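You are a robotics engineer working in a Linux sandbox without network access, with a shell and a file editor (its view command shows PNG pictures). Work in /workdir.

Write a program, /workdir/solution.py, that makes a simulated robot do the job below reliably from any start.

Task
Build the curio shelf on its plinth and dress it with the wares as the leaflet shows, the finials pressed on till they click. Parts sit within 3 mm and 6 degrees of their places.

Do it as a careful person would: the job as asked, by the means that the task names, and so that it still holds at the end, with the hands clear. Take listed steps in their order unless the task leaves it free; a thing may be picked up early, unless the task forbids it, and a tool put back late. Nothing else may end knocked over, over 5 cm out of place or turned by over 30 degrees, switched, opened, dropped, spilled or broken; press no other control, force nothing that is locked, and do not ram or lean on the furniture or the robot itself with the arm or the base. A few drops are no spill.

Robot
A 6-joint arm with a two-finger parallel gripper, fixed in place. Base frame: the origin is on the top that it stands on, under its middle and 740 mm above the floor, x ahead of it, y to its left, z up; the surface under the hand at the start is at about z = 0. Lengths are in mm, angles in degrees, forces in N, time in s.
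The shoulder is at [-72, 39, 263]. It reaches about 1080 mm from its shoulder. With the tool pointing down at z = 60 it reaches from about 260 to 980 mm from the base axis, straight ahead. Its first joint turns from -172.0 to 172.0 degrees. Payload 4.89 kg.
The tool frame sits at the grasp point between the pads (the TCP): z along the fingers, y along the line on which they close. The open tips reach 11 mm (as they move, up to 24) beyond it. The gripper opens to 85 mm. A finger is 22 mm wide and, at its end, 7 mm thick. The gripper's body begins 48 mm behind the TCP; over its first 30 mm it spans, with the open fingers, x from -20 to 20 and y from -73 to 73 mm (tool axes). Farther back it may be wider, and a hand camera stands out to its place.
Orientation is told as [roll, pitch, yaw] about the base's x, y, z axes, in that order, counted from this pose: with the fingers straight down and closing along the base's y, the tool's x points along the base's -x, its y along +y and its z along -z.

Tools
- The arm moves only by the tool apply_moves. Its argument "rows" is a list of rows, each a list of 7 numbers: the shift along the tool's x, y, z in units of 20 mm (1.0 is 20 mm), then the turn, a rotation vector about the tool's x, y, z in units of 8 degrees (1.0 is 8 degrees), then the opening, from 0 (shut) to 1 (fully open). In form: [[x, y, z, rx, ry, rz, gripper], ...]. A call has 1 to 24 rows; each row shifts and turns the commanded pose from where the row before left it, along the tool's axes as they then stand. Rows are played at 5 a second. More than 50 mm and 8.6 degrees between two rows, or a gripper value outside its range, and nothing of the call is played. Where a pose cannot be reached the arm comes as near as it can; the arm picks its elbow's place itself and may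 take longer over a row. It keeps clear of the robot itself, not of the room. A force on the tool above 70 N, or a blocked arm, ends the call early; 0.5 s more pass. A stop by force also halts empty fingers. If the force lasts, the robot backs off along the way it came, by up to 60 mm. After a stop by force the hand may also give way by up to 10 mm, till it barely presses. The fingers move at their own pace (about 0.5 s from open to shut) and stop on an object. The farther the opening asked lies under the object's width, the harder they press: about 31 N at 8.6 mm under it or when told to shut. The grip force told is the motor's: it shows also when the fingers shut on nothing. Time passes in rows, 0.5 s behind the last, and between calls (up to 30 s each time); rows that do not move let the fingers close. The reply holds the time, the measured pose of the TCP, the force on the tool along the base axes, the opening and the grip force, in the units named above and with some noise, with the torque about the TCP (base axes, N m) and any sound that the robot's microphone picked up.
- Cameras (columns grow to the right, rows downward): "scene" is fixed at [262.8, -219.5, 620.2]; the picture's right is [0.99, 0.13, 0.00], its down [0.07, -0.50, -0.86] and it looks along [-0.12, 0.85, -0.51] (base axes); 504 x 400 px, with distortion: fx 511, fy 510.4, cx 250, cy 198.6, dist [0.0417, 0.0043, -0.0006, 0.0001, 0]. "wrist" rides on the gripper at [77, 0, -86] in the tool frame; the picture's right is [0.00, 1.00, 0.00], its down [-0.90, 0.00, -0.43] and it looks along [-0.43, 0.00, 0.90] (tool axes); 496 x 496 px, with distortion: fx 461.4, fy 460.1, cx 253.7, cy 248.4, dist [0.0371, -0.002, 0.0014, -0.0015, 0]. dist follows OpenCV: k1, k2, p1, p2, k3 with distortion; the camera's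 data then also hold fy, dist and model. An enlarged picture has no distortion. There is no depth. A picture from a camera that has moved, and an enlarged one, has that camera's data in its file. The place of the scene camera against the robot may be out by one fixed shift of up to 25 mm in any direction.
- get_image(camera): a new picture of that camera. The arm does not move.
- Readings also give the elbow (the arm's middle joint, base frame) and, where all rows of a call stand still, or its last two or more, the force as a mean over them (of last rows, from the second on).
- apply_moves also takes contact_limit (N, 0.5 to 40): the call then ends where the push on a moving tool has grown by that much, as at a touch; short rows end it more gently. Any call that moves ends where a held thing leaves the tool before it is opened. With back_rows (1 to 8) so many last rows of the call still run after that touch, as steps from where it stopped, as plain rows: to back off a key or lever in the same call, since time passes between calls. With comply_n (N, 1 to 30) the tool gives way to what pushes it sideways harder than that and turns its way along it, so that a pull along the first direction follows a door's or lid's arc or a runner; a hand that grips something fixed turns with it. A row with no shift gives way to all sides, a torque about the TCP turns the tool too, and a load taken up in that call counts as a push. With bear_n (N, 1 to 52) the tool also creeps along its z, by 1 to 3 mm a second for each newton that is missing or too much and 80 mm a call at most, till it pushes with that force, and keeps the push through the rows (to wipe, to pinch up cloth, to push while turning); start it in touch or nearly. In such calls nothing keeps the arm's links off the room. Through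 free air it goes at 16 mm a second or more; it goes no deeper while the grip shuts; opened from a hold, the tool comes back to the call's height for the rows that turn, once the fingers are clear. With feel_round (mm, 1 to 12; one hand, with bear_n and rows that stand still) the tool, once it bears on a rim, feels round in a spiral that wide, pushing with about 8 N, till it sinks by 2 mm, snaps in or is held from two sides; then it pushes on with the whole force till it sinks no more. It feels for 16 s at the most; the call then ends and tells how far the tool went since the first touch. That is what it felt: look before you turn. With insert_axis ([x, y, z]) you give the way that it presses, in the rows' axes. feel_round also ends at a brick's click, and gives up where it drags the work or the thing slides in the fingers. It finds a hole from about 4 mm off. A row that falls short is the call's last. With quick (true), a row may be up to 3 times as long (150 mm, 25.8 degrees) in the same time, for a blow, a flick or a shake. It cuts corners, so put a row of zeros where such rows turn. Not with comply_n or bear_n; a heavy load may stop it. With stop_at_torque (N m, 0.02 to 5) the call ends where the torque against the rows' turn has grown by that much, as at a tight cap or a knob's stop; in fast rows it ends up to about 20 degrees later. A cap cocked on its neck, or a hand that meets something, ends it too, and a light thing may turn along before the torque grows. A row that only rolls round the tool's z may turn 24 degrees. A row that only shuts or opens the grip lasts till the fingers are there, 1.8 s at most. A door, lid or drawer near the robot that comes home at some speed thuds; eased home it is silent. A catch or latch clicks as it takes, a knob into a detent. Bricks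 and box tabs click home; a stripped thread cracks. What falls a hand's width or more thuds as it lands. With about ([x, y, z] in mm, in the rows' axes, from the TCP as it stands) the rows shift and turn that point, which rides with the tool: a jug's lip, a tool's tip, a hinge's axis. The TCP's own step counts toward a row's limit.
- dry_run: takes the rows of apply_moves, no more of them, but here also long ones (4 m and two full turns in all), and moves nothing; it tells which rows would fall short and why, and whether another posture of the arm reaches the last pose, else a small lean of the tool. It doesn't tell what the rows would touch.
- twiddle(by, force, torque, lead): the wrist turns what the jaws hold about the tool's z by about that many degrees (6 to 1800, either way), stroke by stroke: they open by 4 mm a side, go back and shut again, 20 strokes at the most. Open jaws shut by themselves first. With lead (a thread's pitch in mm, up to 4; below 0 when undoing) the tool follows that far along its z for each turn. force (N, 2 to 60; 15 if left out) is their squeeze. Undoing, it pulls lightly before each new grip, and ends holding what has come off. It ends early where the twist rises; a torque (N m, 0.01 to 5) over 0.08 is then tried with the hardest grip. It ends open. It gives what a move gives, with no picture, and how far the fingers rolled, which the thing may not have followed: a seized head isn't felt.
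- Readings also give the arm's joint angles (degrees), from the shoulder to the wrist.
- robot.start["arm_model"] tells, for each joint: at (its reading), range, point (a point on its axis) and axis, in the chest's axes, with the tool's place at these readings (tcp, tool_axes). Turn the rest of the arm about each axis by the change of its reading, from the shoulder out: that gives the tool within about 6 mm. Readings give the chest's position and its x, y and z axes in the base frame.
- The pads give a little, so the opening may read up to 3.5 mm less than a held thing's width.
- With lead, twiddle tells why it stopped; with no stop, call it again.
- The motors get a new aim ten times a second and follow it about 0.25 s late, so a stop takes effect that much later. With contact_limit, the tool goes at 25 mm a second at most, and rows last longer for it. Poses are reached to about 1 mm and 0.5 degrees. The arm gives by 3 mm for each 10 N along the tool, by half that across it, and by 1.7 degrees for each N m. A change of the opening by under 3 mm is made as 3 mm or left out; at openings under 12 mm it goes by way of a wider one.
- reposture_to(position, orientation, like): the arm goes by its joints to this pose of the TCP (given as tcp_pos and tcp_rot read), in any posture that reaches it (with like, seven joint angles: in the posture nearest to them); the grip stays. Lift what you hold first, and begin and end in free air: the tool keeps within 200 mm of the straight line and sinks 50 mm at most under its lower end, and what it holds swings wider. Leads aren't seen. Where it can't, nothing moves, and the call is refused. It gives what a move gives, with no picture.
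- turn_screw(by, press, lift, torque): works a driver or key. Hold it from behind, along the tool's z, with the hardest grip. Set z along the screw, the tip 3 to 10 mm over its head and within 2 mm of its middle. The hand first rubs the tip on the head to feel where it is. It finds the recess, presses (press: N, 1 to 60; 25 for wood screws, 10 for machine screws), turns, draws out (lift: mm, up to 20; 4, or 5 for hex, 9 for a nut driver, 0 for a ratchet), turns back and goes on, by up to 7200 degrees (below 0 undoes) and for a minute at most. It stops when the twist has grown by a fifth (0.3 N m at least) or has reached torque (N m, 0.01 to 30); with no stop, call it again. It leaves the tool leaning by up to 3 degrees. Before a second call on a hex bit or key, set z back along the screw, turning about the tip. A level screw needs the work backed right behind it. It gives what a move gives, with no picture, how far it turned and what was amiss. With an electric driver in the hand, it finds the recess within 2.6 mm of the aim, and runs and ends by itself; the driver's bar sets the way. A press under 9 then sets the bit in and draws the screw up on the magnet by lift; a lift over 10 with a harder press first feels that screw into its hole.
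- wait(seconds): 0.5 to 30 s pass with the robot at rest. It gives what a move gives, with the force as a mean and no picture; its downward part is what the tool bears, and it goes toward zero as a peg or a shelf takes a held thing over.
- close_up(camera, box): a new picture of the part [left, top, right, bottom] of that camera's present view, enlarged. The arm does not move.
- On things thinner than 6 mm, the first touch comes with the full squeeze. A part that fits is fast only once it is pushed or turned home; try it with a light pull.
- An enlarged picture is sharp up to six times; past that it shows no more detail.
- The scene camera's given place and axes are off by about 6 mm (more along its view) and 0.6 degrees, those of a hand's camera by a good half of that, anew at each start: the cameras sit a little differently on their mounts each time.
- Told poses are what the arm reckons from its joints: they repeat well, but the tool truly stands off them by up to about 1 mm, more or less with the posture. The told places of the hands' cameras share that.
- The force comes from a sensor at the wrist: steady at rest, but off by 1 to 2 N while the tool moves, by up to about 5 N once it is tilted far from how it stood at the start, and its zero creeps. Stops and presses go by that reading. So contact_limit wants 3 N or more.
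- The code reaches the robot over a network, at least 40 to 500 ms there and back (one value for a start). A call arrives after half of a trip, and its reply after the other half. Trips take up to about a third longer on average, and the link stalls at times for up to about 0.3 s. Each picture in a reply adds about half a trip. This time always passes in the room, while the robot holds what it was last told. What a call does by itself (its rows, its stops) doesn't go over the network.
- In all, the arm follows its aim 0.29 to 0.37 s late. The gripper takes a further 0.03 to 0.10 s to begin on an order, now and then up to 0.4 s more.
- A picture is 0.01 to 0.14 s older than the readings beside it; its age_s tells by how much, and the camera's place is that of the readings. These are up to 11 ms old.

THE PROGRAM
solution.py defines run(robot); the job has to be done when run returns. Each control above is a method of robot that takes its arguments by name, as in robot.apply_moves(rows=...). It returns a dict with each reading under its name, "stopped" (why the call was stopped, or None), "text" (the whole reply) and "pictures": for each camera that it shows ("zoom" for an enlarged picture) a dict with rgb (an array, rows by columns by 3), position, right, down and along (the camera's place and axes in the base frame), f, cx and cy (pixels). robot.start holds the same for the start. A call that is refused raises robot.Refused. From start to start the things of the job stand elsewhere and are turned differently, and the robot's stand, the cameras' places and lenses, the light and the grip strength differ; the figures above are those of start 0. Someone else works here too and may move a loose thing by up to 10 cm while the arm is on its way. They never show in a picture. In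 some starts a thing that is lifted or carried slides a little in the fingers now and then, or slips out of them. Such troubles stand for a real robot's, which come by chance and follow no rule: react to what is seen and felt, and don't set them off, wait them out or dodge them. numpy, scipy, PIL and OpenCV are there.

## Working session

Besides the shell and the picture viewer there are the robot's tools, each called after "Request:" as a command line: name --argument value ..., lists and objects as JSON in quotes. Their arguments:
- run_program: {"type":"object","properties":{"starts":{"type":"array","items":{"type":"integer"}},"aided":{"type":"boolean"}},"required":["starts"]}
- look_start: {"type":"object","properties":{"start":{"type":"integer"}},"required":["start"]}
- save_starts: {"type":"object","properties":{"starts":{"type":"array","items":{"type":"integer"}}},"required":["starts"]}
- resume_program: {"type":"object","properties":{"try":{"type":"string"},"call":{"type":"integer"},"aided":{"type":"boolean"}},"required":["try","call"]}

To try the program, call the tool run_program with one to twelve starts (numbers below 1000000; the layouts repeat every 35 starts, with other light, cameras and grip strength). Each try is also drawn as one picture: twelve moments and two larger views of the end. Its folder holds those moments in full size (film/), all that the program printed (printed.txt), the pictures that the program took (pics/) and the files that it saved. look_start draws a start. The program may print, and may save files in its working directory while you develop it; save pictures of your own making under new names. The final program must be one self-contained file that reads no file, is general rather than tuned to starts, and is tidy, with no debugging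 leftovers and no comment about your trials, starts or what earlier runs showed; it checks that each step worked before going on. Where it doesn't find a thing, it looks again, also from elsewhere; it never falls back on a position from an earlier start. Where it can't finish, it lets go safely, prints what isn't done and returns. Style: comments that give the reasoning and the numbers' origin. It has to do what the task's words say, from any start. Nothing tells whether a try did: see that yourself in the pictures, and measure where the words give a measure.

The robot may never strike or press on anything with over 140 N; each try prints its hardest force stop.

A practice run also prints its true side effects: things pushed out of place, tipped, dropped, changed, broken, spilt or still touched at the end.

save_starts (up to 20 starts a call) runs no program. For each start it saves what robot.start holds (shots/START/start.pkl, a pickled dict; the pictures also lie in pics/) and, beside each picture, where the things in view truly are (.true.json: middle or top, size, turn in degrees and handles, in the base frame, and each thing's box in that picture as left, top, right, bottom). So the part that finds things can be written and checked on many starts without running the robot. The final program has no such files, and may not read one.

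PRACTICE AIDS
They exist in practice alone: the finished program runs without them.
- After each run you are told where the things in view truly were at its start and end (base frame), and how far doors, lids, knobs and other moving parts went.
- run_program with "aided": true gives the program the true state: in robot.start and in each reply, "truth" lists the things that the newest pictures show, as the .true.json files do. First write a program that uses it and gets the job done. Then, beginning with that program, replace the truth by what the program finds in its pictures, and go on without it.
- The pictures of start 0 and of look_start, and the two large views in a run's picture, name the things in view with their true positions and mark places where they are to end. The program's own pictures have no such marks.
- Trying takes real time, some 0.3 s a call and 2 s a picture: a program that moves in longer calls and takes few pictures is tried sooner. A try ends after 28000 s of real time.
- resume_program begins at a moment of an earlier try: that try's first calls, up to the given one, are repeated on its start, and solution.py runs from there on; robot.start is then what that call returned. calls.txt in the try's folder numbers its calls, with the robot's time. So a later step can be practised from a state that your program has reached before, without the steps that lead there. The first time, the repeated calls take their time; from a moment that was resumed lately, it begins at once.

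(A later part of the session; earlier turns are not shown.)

Request:
run_program --starts '[0,1,2,4,5,7]' --aided true

```text
start 0: the program ran to its end; ended at 1188 s after 753 calls; force stops 0; side effects: none; picture: runs/031_start0/film.png
truly, at the start (base frame, mm): shelf plinth middle [241.0, 595.0, 11.0], turned 47.0 degrees; medium upright middle [-28.0, 507.0, 48.0], turned 56.0 degrees; medium upright middle [8.0, 560.0, 48.0], turned 56.0 degrees; tallest upright middle [-64.0, 454.0, 73.0], turned 56.0 degrees; short upright middle [26.0, 587.0, 38.0], turned 56.0 degrees; tall upright middle [-46.0, 480.0, 63.0], turned 56.0 degrees; short upright middle [-10.0, 533.0, 38.0], turned 56.0 degrees; long shelf board middle [415.0, 858.0, 5.0], turned -127.0 degrees; short shelf board middle [263.0, 869.0, 5.0], turned 47.0 degrees; top shelf board middle [108.0, 731.0, 9.0], turned 46.0 degrees; show cup middle [-202.0, 488.0, 14.0], turned -48.0 degrees; show cup middle [-120.0, 569.0, 14.0], turned -108.0 degrees; show cup middle [127.0, 413.0, 14.0], turned 82.0 degrees; bud vase middle [344.0, 562.0, 40.0], turned 63.0 degrees; show teapot middle [522.0, 726.0, 25.0], turned -107.0 degrees; show teapot lid middle [479.0, 804.0, 14.0], turned -39.0 degrees
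truly, at the end (base frame, mm): shelf plinth middle [241.0, 595.0, 11.0], turned 47.0 degrees; medium upright middle [160.0, 507.0, 52.0], turned -132.0 degrees; medium upright middle [241.0, 595.0, 52.0], turned 47.0 degrees; tallest upright middle [322.0, 683.0, 77.0], turned 47.0 degrees; short upright middle [276.0, 634.0, 162.0], turned 48.0 degrees; tall upright middle [179.0, 527.0, 137.0], turned 48.0 degrees; short upright middle [257.0, 613.0, 112.0], turned 47.0 degrees; long shelf board middle [209.0, 560.0, 87.0], turned 47.0 degrees; short shelf board middle [290.0, 649.0, 137.0], turned 47.0 degrees; top shelf board middle [227.0, 581.0, 191.0], turned 48.0 degrees; show cup middle [201.0, 551.0, 33.0], turned -82.0 degrees; show cup middle [212.0, 563.0, 103.0], turned -1.0 degrees; show cup middle [301.0, 661.0, 153.0], turned 67.0 degrees; bud vase middle [283.0, 642.0, 59.0], turned 72.0 degrees; show teapot middle [222.0, 575.0, 214.0], turned 48.0 degrees; show teapot lid middle [227.0, 581.0, 243.0], turned -24.0 degrees
Trying again: the teapot doesn't sit well.
calls 754 real 750 cpu 129

start 1: the program ran to its end; ended at 1009 s after 537 calls; force stops 0; side effects: none; picture: runs/031_start1/film.png
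truly, at the start (base frame, mm): shelf plinth middle [64.0, -612.0, 11.0], turned 173.0 degrees; medium upright middle [416.0, -305.0, 48.0], turned -103.0 degrees; medium upright middle [402.0, -368.0, 48.0], turned -103.0 degrees; tallest upright middle [430.0, -243.0, 73.0], turned -103.0 degrees; short upright middle [395.0, -399.0, 38.0], turned -103.0 degrees; tall upright middle [423.0, -274.0, 63.0], turned -103.0 degrees; short upright middle [409.0, -336.0, 38.0], turned -103.0 degrees; long shelf board middle [383.0, -828.0, 5.0], turned -86.0 degrees; short shelf board middle [518.0, -882.0, 5.0], turned -32.0 degrees; top shelf board middle [417.0, -596.0, 9.0], turned -97.0 degrees; show cup middle [251.0, -465.0, 14.0], turned -96.0 degrees; show cup middle [269.0, -363.0, 14.0], turned 163.0 degrees; show cup middle [34.0, -464.0, 14.0], turned -30.0 degrees; bud vase middle [303.0, -248.0, 40.0], turned 119.0 degrees; show teapot middle [231.0, -784.0, 25.0], turned 157.0 degrees; show teapot lid middle [307.0, -695.0, 14.0], turned 132.0 degrees
truly, at the end (base frame, mm): shelf plinth middle [64.0, -612.0, 11.0], turned 173.0 degrees; medium upright middle [64.0, -612.0, 52.0], turned 174.0 degrees; tallest upright middle [-55.0, -599.0, 77.0], turned 174.0 degrees; short upright middle [13.0, -606.0, 162.0], turned 174.0 degrees; short upright middle [40.0, -609.0, 112.0], turned 174.0 degrees; long shelf board middle [112.0, -617.0, 87.0], turned 174.0 degrees; short shelf board middle [-8.0, -604.0, 137.0], turned 174.0 degrees; top shelf board middle [84.0, -613.0, 191.0], turned 174.0 degrees; show cup middle [123.0, -620.0, 33.0], turned 179.0 degrees; show cup middle [107.0, -617.0, 103.0], turned -147.0 degrees; show cup middle [-23.0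, -602.0, 153.0], turned 16.0 degrees; bud vase middle [2.0, -606.0, 59.0], turned 30.0 degrees; show teapot middle [231.0, -784.0, 25.0], turned 157.0 degrees; show teapot lid middle [307.0, -695.0, 14.0], turned 132.0 degrees; brass finial middle [52.0, -846.0, 8.0], turned -105.0 degrees; brass finial middle [220.0, -946.0, 8.0], turned 168.0 degrees
Trying again: there is no clear way for the arm.
Trying again: there is no way to take the left finial.
Trying again: there is no way to take the left finial.
Trying again: there is no way to take the left finial.
Trying again: there is no way to take the left finial.
Trying again: there is no way to take the left finial.
Trying again: there is no way to take the left finial.
Trying again: there is no way to take the left finial.
Trying again: there is no way to take the left finial.
Trying again: there is no way to take the left finial.
Trying again: there is no way to take the left finial.
File "solution.py", line 1832, in run | job.build() | File "solution.py", line 1826, in build | raise Trouble(f"the {part.name} couldn't be put in its place") | <run_path>.Trouble: the left finial couldn't be put in its place | 
calls 538 real 604 cpu 116

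start 2: the program ran to its end; ended at 874 s after 616 calls; force stops 0; side effects: none; picture: runs/031_start2/film.png
truly, at the start (base frame, mm): shelf plinth middle [131.0, -632.0, 11.0], turned 167.0 degrees; medium upright middle [358.0, -271.0, 48.0], turned -97.0 degrees; medium upright middle [350.0, -334.0, 48.0], turned -97.0 degrees; tallest upright middle [366.0, -207.0, 73.0], turned -97.0 degrees; short upright middle [346.0, -366.0, 38.0], turned -97.0 degrees; tall upright middle [362.0, -239.0, 63.0], turned -97.0 degrees; short upright middle [354.0, -303.0, 38.0], turned -97.0 degrees; long shelf board middle [354.0, -831.0, 5.0], turned -89.0 degrees; short shelf board middle [450.0, -800.0, 5.0], turned -90.0 degrees; top shelf board middle [370.0, -594.0, 9.0], turned -73.0 degrees; show cup middle [162.0, -505.0, 14.0], turned 49.0 degrees; show cup middle [159.0, -368.0, 14.0], turned -140.0 degrees; show cup middle [253.0, -367.0, 14.0], turned 28.0 degrees; bud vase middle [207.0, -284.0, 40.0], turned 124.0 degrees; show teapot middle [204.0, -842.0, 25.0], turned -139.0 degrees; show teapot lid middle [258.0, -932.0, 14.0], turned 13.0 degrees
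truly, at the end (base frame, mm): shelf plinth middle [131.0, -632.0, 11.0], turned 167.0 degrees; medium upright middle [293.0, -659.0, 19.0], turned -13.0 degrees; medium upright middle [350.0, -334.0, 48.0], turned -97.0 degrees; tallest upright middle [366.0, -207.0, 73.0], turned -97.0 degrees; short upright middle [346.0, -366.0, 38.0], turned -97.0 degrees; tall upright middle [362.0, -239.0, 63.0], turned -97.0 degrees; short upright middle [354.0, -303.0, 38.0], turned -97.0 degrees; long shelf board middle [354.0, -831.0, 5.0], turned -89.0 degrees; short shelf board middle [450.0, -800.0, 5.0], turned -90.0 degrees; top shelf board middle [370.0, -594.0, 9.0], turned -73.0 degrees; show cup middle [162.0, -505.0, 14.0], turned 49.0 degrees; show cup middle [159.0, -368.0, 14.0], turned -140.0 degrees; bud vase middle [207.0, -284.0, 40.0], turned 124.0 degrees; show teapot middle [204.0, -842.0, 25.0], turned -139.0 degrees; show teapot lid middle [258.0, -932.0, 14.0], turned 13.0 degrees; brass finial middle [536.0, -857.0, 8.0], turned 132.0 degrees
Trying again: the left medium upright slipped out of the fingers.
Trying again: the left medium upright is not to be seen.
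Trying again: the left medium upright is not to be seen.
Trying again: the left medium upright is not to be seen.
Trying again: the left medium upright is not to be seen.
Trying again: the left medium upright is not to be seen.
Trying again: the left medium upright is not to be seen.
Trying again: the left medium upright is not to be seen.
Trying again: the left medium upright is not to be seen.
Trying again: there is no way to take the left medium upright.
File "solution.py", line 1832, in run | job.build() | File "solution.py", line 1826, in build | raise Trouble(f"the {part.name} couldn't be put in its place") | <run_path>.Trouble: the left medium upright couldn't be put in its place | 
calls 617 real 504 cpu 130

start 4: the program ran to its end; ended at 1431 s after 743 calls; force stops 0; side effects: none; picture: runs/031_start4/film.png
truly, at the start (base frame, mm): shelf plinth middle [162.0, -504.0, 11.0], turned -11.0 degrees; medium upright middle [384.0, -325.0, 48.0], turned -75.0 degrees; medium upright middle [401.0, -386.0, 48.0], turned -75.0 degrees; tallest upright middle [367.0, -263.0, 73.0], turned -75.0 degrees; short upright middle [410.0, -417.0, 38.0], turned -75.0 degrees; tall upright middle [376.0, -294.0, 63.0], turned -75.0 degrees; short upright middle [393.0, -356.0, 38.0], turned -75.0 degrees; long shelf board middle [317.0, -764.0, 5.0], turned -87.0 degrees; short shelf board middle [405.0, -817.0, 5.0], turned -84.0 degrees; top shelf board middle [431.0, -586.0, 9.0], turned -89.0 degrees; show cup middle [123.0, -620.0, 14.0], turned 103.0 degrees; show cup middle [200.0, -384.0, 14.0], turned -59.0 degrees; show cup middle [204.0, -643.0, 14.0], turned -59.0 degrees; bud vase middle [212.0, -296.0, 40.0], turned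 68.0 degrees; show teapot middle [59.0, -768.0, 25.0], turned 59.0 degrees; show teapot lid middle [239.0, -874.0, 14.0], turned 171.0 degrees
truly, at the end (base frame, mm): shelf plinth middle [162.0, -504.0, 11.0], turned -11.0 degrees; medium upright middle [45.0, -482.0, 52.0], turned -11.0 degrees; medium upright middle [162.0, -504.0, 52.0], turned -11.0 degrees; tallest upright middle [280.0, -526.0, 77.0], turned -11.0 degrees; short upright middle [213.0, -513.0, 162.0], turned -11.0 degrees; tall upright middle [72.0, -487.0, 137.0], turned 169.0 degrees; short upright middle [186.0, -508.0, 112.0], turned -11.0 degrees; long shelf board middle [115.0, -495.0, 87.0], turned -10.0 degrees; short shelf board middle [234.0, -517.0, 137.0], turned -11.0 degrees; top shelf board middle [142.0, -500.0, 191.0], turned -11.0 degrees; show cup middle [103.0, -493.0, 33.0], turned 31.0 degrees; show cup middle [120.0, -496.0, 103.0], turned -150.0 degrees; show cup middle [249.0, -519.0, 153.0], turned 169.0 degrees; bud vase middle [224.0, -515.0, 59.0], turned 135.0 degrees; show teapot middle [136.0, -498.0, 214.0], turned -15.0 degrees; show teapot lid middle [142.0, -500.0, 243.0], turned 159.0 degrees
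Trying again: there is no clear way for the arm.
Trying again: the left finial has slid too far in the fingers.
calls 744 real 820 cpu 135

start 5: the program ran to its end; ended at 1294 s after 845 calls; force stops 0; side effects: none; picture: runs/031_start5/film.png
truly, at the start (base frame, mm): shelf plinth middle [592.0, -225.0, 11.0], turned -44.0 degrees; medium upright middle [518.0, 63.0, 48.0], turned -40.0 degrees; medium upright middle [567.0, 22.0, 48.0], turned -40.0 degrees; tallest upright middle [469.0, 104.0, 73.0], turned -40.0 degrees; short upright middle [592.0, 1.0, 38.0], turned -40.0 degrees; tall upright middle [494.0, 83.0, 63.0], turned -40.0 degrees; short upright middle [543.0, 42.0, 38.0], turned -40.0 degrees; long shelf board middle [862.0, -379.0, 5.0], turned -54.0 degrees; short shelf board middle [880.0, -252.0, 5.0], turned -40.0 degrees; top shelf board middle [715.0, -128.0, 9.0], turned -60.0 degrees; show cup middle [499.0, -303.0, 14.0], turned -34.0 degrees; show cup middle [425.0, -251.0, 14.0], turned 141.0 degrees; show cup middle [392.0, 19.0, 14.0], turned -11.0 degrees; bud vase middle [312.0, -108.0, 40.0], turned -116.0 degrees; show teapot middle [640.0, -441.0, 25.0], turned 10.0 degrees; show teapot lid middle [807.0, -539.0, 14.0], turned -172.0 degrees
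truly, at the end (base frame, mm): short upright middle [630.0, -261.0, 162.0], turned -44.0 degrees; tall upright middle [527.0, -161.0, 137.0], turned -44.0 degrees; top shelf board middle [578.0, -211.0, 191.0], turned -44.0 degrees; show teapot middle [574.0, -206.0, 214.0], turned -44.0 degrees; show teapot lid middle [579.0, -211.0, 243.0], turned -168.0 degrees; brass finial middle [643.0, -273.0, 204.0], turned -150.0 degrees; curio shelf leaflet middle [823.0, 3.0, 135.0], turned -45.0 degrees; upright holder middle [530.0, 52.0, 9.0], turned -40.0 degrees
Trying again: the right finial slipped out of the fingers.
Trying again: the right finial doesn't go into its place.
calls 846 real 798 cpu 130

start 7: the program ran to its end; ended at 597 s after 399 calls; force stops 0; side effects: none; picture: runs/031_start7/film.png
truly, at the start (base frame, mm): shelf plinth middle [260.0, -580.0, 11.0], turned -90.0 degrees; medium upright middle [386.0, -337.0, 48.0], turned -76.0 degrees; medium upright middle [401.0, -399.0, 48.0], turned -76.0 degrees; tallest upright middle [370.0, -275.0, 73.0], turned -76.0 degrees; short upright middle [409.0, -430.0, 38.0], turned -76.0 degrees; tall upright middle [378.0, -306.0, 63.0], turned -76.0 degrees; short upright middle [393.0, -368.0, 38.0], turned -76.0 degrees; long shelf board middle [384.0, -822.0, 5.0], turned -91.0 degrees; short shelf board middle [538.0, -884.0, 5.0], turned 166.0 degrees; top shelf board middle [412.0, -597.0, 9.0], turned -80.0 degrees; show cup middle [131.0, -556.0, 14.0], turned -169.0 degrees; show cup middle [216.0, -355.0, 14.0], turned -145.0 degrees; show cup middle [225.0, -255.0, 14.0], turned -165.0 degrees; bud vase middle [64.0, -421.0, 40.0], turned -166.0 degrees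; show teapot lid middle [303.0, -797.0, 14.0], turned -148.0 degrees; brass finial middle [202.0, -902.0, 8.0], turned -152.0 degrees
truly, at the end (base frame, mm): shelf plinth middle [260.0, -580.0, 11.0], turned -90.0 degrees; medium upright middle [261.0, -460.0, 52.0], turned 90.0 degrees; medium upright middle [260.0, -580.0, 52.0], turned -90.0 degrees; tallest upright middle [260.0, -700.0, 77.0], turned -90.0 degrees; short upright middle [409.0, -430.0, 38.0], turned -76.0 degrees; tall upright middle [260.0, -488.0, 137.0], turned -90.0 degrees; short upright middle [260.0, -604.0, 112.0], turned -90.0 degrees; long shelf board middle [261.0, -532.0, 87.0], turned -90.0 degrees; short shelf board middle [538.0, -884.0, 5.0], turned 166.0 degrees; top shelf board middle [412.0, -597.0, 9.0], turned -80.0 degrees; show cup middle [260.0, -520.0, 33.0], turned -159.0 degrees; show cup middle [261.0, -537.0, 103.0], turned 8.0 degrees; show cup middle [225.0, -255.0, 14.0], turned -165.0 degrees; bud vase middle [261.0, -643.0, 59.0], turned -134.0 degrees; show teapot lid middle [303.0, -797.0, 14.0], turned -148.0 degrees; brass finial middle [202.0, -902.0, 8.0], turned -152.0 degrees
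Trying again: there is no way to take the short board.
Trying again: there is no way to take the short board.
Trying again: there is no way to take the short board.
Trying again: there is no way to take the short board.
Trying again: there is no way to take the short board.
Trying again: there is no way to take the short board.
Trying again: there is no way to take the short board.
Trying again: there is no way to take the short board.
Trying again: there is no way to take the short board.
Trying again: there is no way to take the short board.
File "solution.py", line 1832, in run | job.build() | File "solution.py", line 1826, in build | raise Trouble(f"the {part.name} couldn't be put in its place") | <run_path>.Trouble: the short board couldn't be put in its place | 
calls 400 real 415 cpu 89
```

```bash
cd /workdir/dev; wc -l *.py | tail -60; cat build.sh; cat a_shapes.py
```

```text
   326 a_shapes.py
   424 b_vision.py
   239 c_arm.py
   374 d_world.py
    81 dv.py
    18 e1.py
    28 e2.py
    14 e3.py
   470 e_job.py
     4 ed.py
    10 last.py
    88 lib0.py
    10 m1.py
    15 m2.py
     9 m3.py
    27 m4.py
    14 mont.py
    14 moved.py
     9 ov.py
    19 ov2.py
     7 refit.py
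     4 resume.py
    54 shapefit.py
    17 slides.py
    14 t1.py
    32 t10.py
     9 t11.py
    18 t12.py
     4 t13.py
    26 t14.py
    12 t15.py
    23 t16.py
     6 t2.py
     6 t20.py
    22 t21.py
    24 t22.py
    11 t23.py
    14 t24.py
    22 t25.py
     4 t26.py
    13 t27.py
    27 t28.py
    18 t29.py
    15 t3.py
    14 t4.py
    10 t5.py
    14 t6.py
     8 t7.py
    17 t8.py
    18 t9.py
    34 util.py
    60 wrap.py
    15 x1.py
    20 x2.py
    16 x3.py
    16 x4.py
    17 x5.py
    11 x6.py
  2865 total
#!/bin/bash
# build.sh file... : dev build with the logging wrapper
cd /workdir/dev; cat a_shapes.py b_vision.py c_arm.py "$@" wrap.py > ../solution.py; python3 -m py_compile ../solution.py
"""Builds the curio shelf on its plinth and dresses it, in the order of the leaflet.

The hand camera finds every part by fitting a model of its edges to pictures: on the table, in
the fingers and in its place. Lengths are in mm, angles in degrees, forces in N.
"""
import contextlib
import functools
import itertools
from collections import namedtuple

import cv2
import numpy as np
from numpy.linalg import inv as inverse
from scipy.linalg import eigh
from scipy.ndimage import distance_transform_edt
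from scipy.spatial import ConvexHull
from scipy.spatial.distance import cdist
from scipy.spatial.transform import Rotation

# ------------------------------------------------------------------------------------------------
# Poses (4 x 4 matrices)
# ------------------------------------------------------------------------------------------------

X, Y, Z = np.eye(3)


def unit(v):
    return v / np.maximum(np.linalg.norm(v, axis=-1, keepdims=True), 1e-9)


def pose(position=(0, 0, 0), axes=np.eye(3)):
    T = np.eye(4)
    T[:3, :3], T[:3, 3] = axes, position
    return T


def shift(x, y, z):
    return pose((x, y, z))


def turn(axis, degrees=1.0):
    """A turn about the origin by the rotation vector axis * degrees."""
    return pose(axes=cv2.Rodrigues(np.radians(np.asarray(axis, float) * degrees))[0])


def carry(T, points):
    return np.asarray(points, float) @ T[:3, :3].T + T[:3, 3]


def turn_vector(T):
    return Rotation.from_matrix(T[:3, :3]).as_rotvec(degrees=True)


def nudged(T, change):
    """T shifted by change[:3] and turned by change[3:], both along its own axes."""
    return T @ shift(*change[:3]) @ turn(change[3:])


def difference(A, B):
    """The change with which nudged(A, change) is B."""
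    D = inverse(A) @ B
    return np.r_[D[:3, 3], turn_vector(D)]


def heading(v):
    return np.degrees(np.arctan2(v[1], v[0]))


def flat(T, z=0.0):
    """T set level, at height z."""
    return shift(T[0, 3], T[1, 3], z) @ turn(Z, heading(T[:3, 0]))


def angle_between(u, v):
    return np.degrees(np.arccos(np.clip(unit(u) @ unit(v), -1, 1)))


def apart(A, B):
    return np.linalg.norm(A[:3, 3] - B[:3, 3])


# ------------------------------------------------------------------------------------------------
# Shapes of the parts (sizes measured in close pictures of the kit)
# ------------------------------------------------------------------------------------------------

SMOOTH, CREASE, RIM = 0, 1, 2       # an edge shows only in outline / always / as the rim of a hole


def block(xs, ys, zs):
    return np.array(list(itertools.product(xs, ys, zs)), float)


def ring(radius, z, count=32):
    a = np.arange(count) * 2 * np.pi / count
    return np.column_stack([radius * np.cos(a), radius * np.sin(a), np.full(count, float(z))])


def turned(*profile):
    """A convex solid of revolution about z, from (radius, z) pairs."""
    return np.vstack([ring(r, z) for r, z in profile])


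def tube(*stations):
    """A chain of convex pieces along (x, z, radius) stations in the plane y = 0."""
    S = np.array(stations, float)
    along = unit(np.gradient(S[:, :2], axis=0))
    rings = [np.array([x, 0, z]) + ring(r, 0, 12)[:, :2] @ np.array([[-dz, 0, dx], [0, 1, 0]])
             for (x, z, r), (dx, dz) in zip(S, along)]
    return [np.vstack(pair) for pair in zip(rings, rings[1:])]


def surface_points(solid, spacing):
    """Points all over a convex solid's faces, about spacing mm apart."""
    points = [solid]
    for a, b, c in solid[ConvexHull(solid).simplices]:
        count = int(max(map(np.linalg.norm, (b - a, c - a, c - b))) * 1.5 / spacing) + 2
        s, t = np.mgrid[0:1:count * 1j, 0:1:count * 1j].reshape(2, -1, 1)
        points.append((a + s * (b - a) + t * (c - a))[(s + t)[:, 0] < 1.001])
    points = np.vstack(points)
    return points[np.unique((points / spacing).round(), axis=0, return_index=True)[1]]


class Shape:
    """A union of convex solids, with the rims of its holes given as (polygon, face normal).

    It keeps points along all edges, about 3 mm apart, which are what is fitted to pictures.
    """

    def __init__(self, colour, solids, rims=()):
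        self.colour, self.solids, self.rims = colour, solids, list(rims)
        self.round = all(np.allclose(s.mean(0)[:2], 0) and len(s) % 32 == 0 for s in solids)
        hulls = [ConvexHull(s) for s in solids]
        self.planes = [np.unique(h.equations.round(5), axis=0) for h in hulls]
        self.corners = np.vstack(solids)
        self.low, self.high = self.corners.min(0), self.corners.max(0)
        self.middle = (self.low + self.high) / 2
        self.radius = np.linalg.norm(self.corners - self.middle, axis=1).max()

        rows = []
        for index, hull in enumerate(hulls):
            own = np.vstack([self._edge_points(*edge) for edge in self._hull_edges(hull)])
            others = self.planes[:index] + self.planes[index + 1:]
            rows.append(own[self.depth(own[:, :3], others) < -0.05])    # seams are no edges
        for polygon, normal in self.rims:
            for a, b in zip(polygon, np.roll(polygon, -1, axis=0)):
                away = unit((a + b) / 2 - polygon.mean(0))
                rows.append(self._edge_points(a, b, normal, normal, away, RIM))
        rows = np.vstack(rows)
        self.point, self.step, self.face1, self.face2, self.inward = np.split(rows[:, :15], 5, 1)
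        self.kind = rows[:, 15].astype(int)

        # Points well inside, for colour checks.
        inside = np.random.default_rng(0).uniform(self.low, self.high, (4000, 3))
        self.core = inside[self.depth(inside) > 1.5][:150]

    def skin(self):
        return np.vstack([surface_points(solid, 8) for solid in self.solids])

    @staticmethod
    def _hull_edges(hull):
        for i, (corners, neighbours) in enumerate(zip(hull.simplices, hull.neighbors)):
            for opposite, j in enumerate(neighbours):
                n1, n2 = hull.equations[i, :3], hull.equations[j, :3]
                if i < j and n1 @ n2 < 0.9999:
                    a, b = hull.points[np.delete(corners, opposite)]
                    # Faces under 55 degrees apart (chamfers) are shaded too much alike to show.
                    yield a, b, n1, n2, -unit(n1 + n2), CREASE if n1 @ n2 < 0.57 else SMOOTH

    @staticmethod
    def _edge_points(a, b, face1, face2, inward, kind):
        count = max(1, round(np.linalg.norm(b - a) / 3))
        points = a + (np.arange(count)[:, None] + 0.5) / count * (b - a)
        rest = np.r_[(b - a) / count, face1, face2, inward, kind]
        return np.column_stack([points, np.tile(rest, (count, 1))])

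    def depth(self, points, planes=None):
        """How far points lie inside the shape; negative outside."""
        depth = np.full(len(points), -np.inf)
        for p in self.planes if planes is None else planes:
            depth = np.maximum(depth, -(points @ p[:, :3].T + p[:, 3]).max(1))
        return depth

    def hides(self, points, eye, grow):
        """Which points the shape, grown by so many mm, hides from the eye."""
        hidden = np.zeros(len(points), bool)
        rays = eye - points
        t = np.clip(((self.middle - points) * rays).sum(1) / (rays ** 2).sum(1), 0, 1)
        near = np.linalg.norm(points + t[:, None] * rays - self.middle, axis=1) < self.radius + 5
        if near.any():
            for p in self.planes:
                height = points[near] @ p[:, :3].T + p[:, 3] - grow
                rate = rays[near] @ p[:, :3].T
                t = -height / np.where(np.abs(rate) < 1e-9, 1e-9, rate)
                enters = np.where(rate < -1e-9, t, 0).max(1)
                leaves = np.where(rate >= -1e-9, t, 1).min(1)
                hidden[near] |= np.maximum(enters, 0) < np.minimum(leaves, 1)
        return hidden


def joined(pieces):
    """One wooden shape from (shape, pose) pairs."""
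    return Shape("wood", [carry(T, solid) for shape, T in pieces for solid in shape.solids],
                 [(carry(T, rim), T[:3, :3] @ normal)
                  for shape, T in pieces for rim, normal in shape.rims])


def slot(x, z, normal=Z):
    """The rim of an 8.8 x 28.8 mm slot: 0.4 mm of play round a tenon."""
    corners = [(-4.4, -14.4), (4.4, -14.4), (4.4, 14.4), (-4.4, 14.4)]
    return np.array([(x + dx, y, z) for dx, y in corners]), normal


def recess(x, z, radius):
    return ring(radius, z) + x * X, Z


def upright(height, windows, radius):
    """Origin in the middle of the lower shoulder; a chamfered 9 mm tenon at either end."""
    def tenon(shoulder, way):
        return np.vstack([block((-4, 4), (-14, 14), (shoulder, shoulder + 7.5 * way)),
                          block((-2.5, 2.5), (-12.5, 12.5), (shoulder + 9 * way,))])
    rims = [(ring(radius, 0)[:, [2, 0, 1]] + (5 * side, 0, z), side * X)
            for z in windows for side in (-1, 1)]
    body = block((-5, 5), (-29, 29), (0, height))
    return Shape("wood", [body, tenon(0, -1), tenon(height, 1)], rims)


def board(length, slots, recess_x, recess_radius=17, extras=()):
    """Origin in the middle of the underside."""
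    rims = [slot(x, 10) for x in slots] + [slot(x, 0, -Z) for x in slots]
    body = block((-length / 2, length / 2), (-29, 29), (0, 10))
    return Shape("wood", [body, *extras], rims + [recess(recess_x, 10, recess_radius)])


def cup(colour):
    bowl = turned((13, 0), (17.5, 4), (20.5, 9), (22, 15), (22.4, 24))
    lip = turned((22.4, 23.5), (24, 25.8), (23.6, 27.3), (22.5, 28))
    return Shape(colour, [bowl, lip], [(ring(20.8, 28), Z)])


PIN_X = 90              # the top board's pins for the finials
PIN_HEIGHT = 8
RECESS_DEPTH = 2.5
LID_SEAT = 40.5           # the lid's foot above the teapot's
PLINTH = Shape("wood", [block((-145, 145), (-42, 42), (1.3, 22))],
               [slot(x, 22) for x in (-120, 0, 120)] + [recess(x, 22, 17) for x in (-60, 62)])
NAME_PLATE = block(np.arange(-18, 19, 4), (-42,), (8, 11, 14))      # on the front, at -y
SHORT, MEDIUM = upright(40, [20], 12), upright(60, [30], 18.5)
TALL, TALLEST = upright(90, [25, 65], 16), upright(110, [30.7, 79.3], 16.2)
LONG_BOARD = board(180, (-72, -44, 48, 72), 4)
SHORT_BOARD = board(130, (-49, -21, 47), 15)
TOP_BOARD = board(224, (-72, 72), 0, 22.5, [solid * (side, 1, 1) for side in (-1, 1) for solid in (
    np.vstack([block((102.5, 112), (-29, 29), (10,)), block((109, 112), (-29, 29), (18,))]),
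    turned((3, 10), (3, 9 + PIN_HEIGHT), (2, 10 + PIN_HEIGHT)) + PIN_X * X)])
RED_CUP, WHITE_CUP, BLUE_CUP = cup("red"), cup("white"), cup("blue")
VASE = Shape("celadon", [
    turned((13.2, 0), (20.2, 25), (24, 48.4), (21.6, 56), (18.2, 63), (9.3, 68)),
    turned((8.7, 66), (8.7, 76.5)), turned((8.7, 76.5), (11.8, 81))])
TEAPOT = Shape("wood", [
    turned((19.8, 0), (26.3, 6), (30.7, 15), (31.9, 23), (30.7, 32), (27, 41), (21.6, 46.5)),
    *tube((-26.6, 38.7, 5.5), (-36, 43, 4.8), (-43.7, 41.3, 4.3), (-47.7, 33.6, 4),
          (-46.6, 24.2, 3.9), (-40.6, 16.5, 4), (-30.2, 13.1, 5.2)),
    *tube((26.4, 26.8, 13.7), (27.9, 33.3, 11.5), (31.7, 41.4, 7), (35.6, 47.5, 3.6))],
    [(ring(15, 46.5), Z), (ring(17.7, 48.6), Z)])
LID = Shape("wood", [
    turned((13.6, 0), (13.6, 6)), turned((16.7, 6), (17.2, 7.5), (16.7, 9.2), (10, 12), (3, 14)),
    turned((2.7, 14), (4.4, 18), (4.9, 21), (4.2, 25), (1.5, 27))])
FINIAL = Shape("brass", [
    turned((7.5, 0), (7.5, 9), (4.8, 11.7)),
    turned((4.8, 11.7), (7.3, 15.8), (7.5, 18), (4.1, 22), (1, 23))],
    [(ring(3.2, 0), -Z)])
LEAFLET = Shape("print", [np.vstack([block((-210, 210), (0, 183), (0,)),      # it leans back
                                     block((-210, 210), (143,), (270,))])])
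LEAFLET_FOOT = Shape("print", [block((-210, 210), (0, 40), (0, 4))])

# The rack holds the uprights 32 mm apart, in this order, with their shoulders 18 mm up.
RACK_ORDER = (TALLEST, TALL, MEDIUM, SHORT, MEDIUM, SHORT)
RACK_PLACES = [shift(32 * i - 80, 0, 18) for i in range(6)]
RACK = Shape("wood", [block((-96, 96), (-33, 33), (0, 18))])
FULL_RACK = joined(list(zip(RACK_ORDER, RACK_PLACES)))



BOARDS = (LONG_BOARD, SHORT_BOARD, TOP_BOARD)
UPRIGHTS = (SHORT, MEDIUM, TALL, TALLEST)
CUPS = (RED_CUP, WHITE_CUP, BLUE_CUP)


def resting(shape, axis, degrees):
    """The pose of a shape that is tipped over so far and lies on the table, its middle at the origin."""
    T = turn(axis, degrees) @ shift(*-shape.middle)
    return shift(0, 0, -carry(T, shape.corners)[:, 2].min()) @ T


def rests(shape):
    """The ways a part can lie on the table, the usual one first."""
    if shape in UPRIGHTS:
        return [resting(shape, Y, 90)]
    if shape is FINIAL:
        return [resting(shape, Y, 90), np.eye(4)]
    return [np.eye(4)]


def is_upright(T):
    return T[2, 2] > 0.95


def is_spun(shape, T):
    """Whether the shape at pose T looks the same however it is turned about the vertical."""
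    return shape.round and abs(T[2, 2]) > 0.95


def like_poses(shape, T):
    """The poses in which the shape looks just as it does at T."""
    step = 20 if shape.round else 180 if shape in UPRIGHTS or shape is TOP_BOARD else 360
    return [T @ turn(Z, yaw) for yaw in range(0, 360, step)]


def nearest_like(shape, T, near):
    """Of the poses in which the shape looks as it does at T, the one turned least from near."""
    if shape.round:
        axis = unit(np.cross(near[:3, 2], T[:3, 2]))
        return pose(T[:3, 3], (turn(axis, angle_between(near[:3, 2], T[:3, 2])) @ near)[:3, :3])
    return min(like_poses(shape, T), key=lambda U: np.linalg.norm(difference(near, U)[3:]))
```

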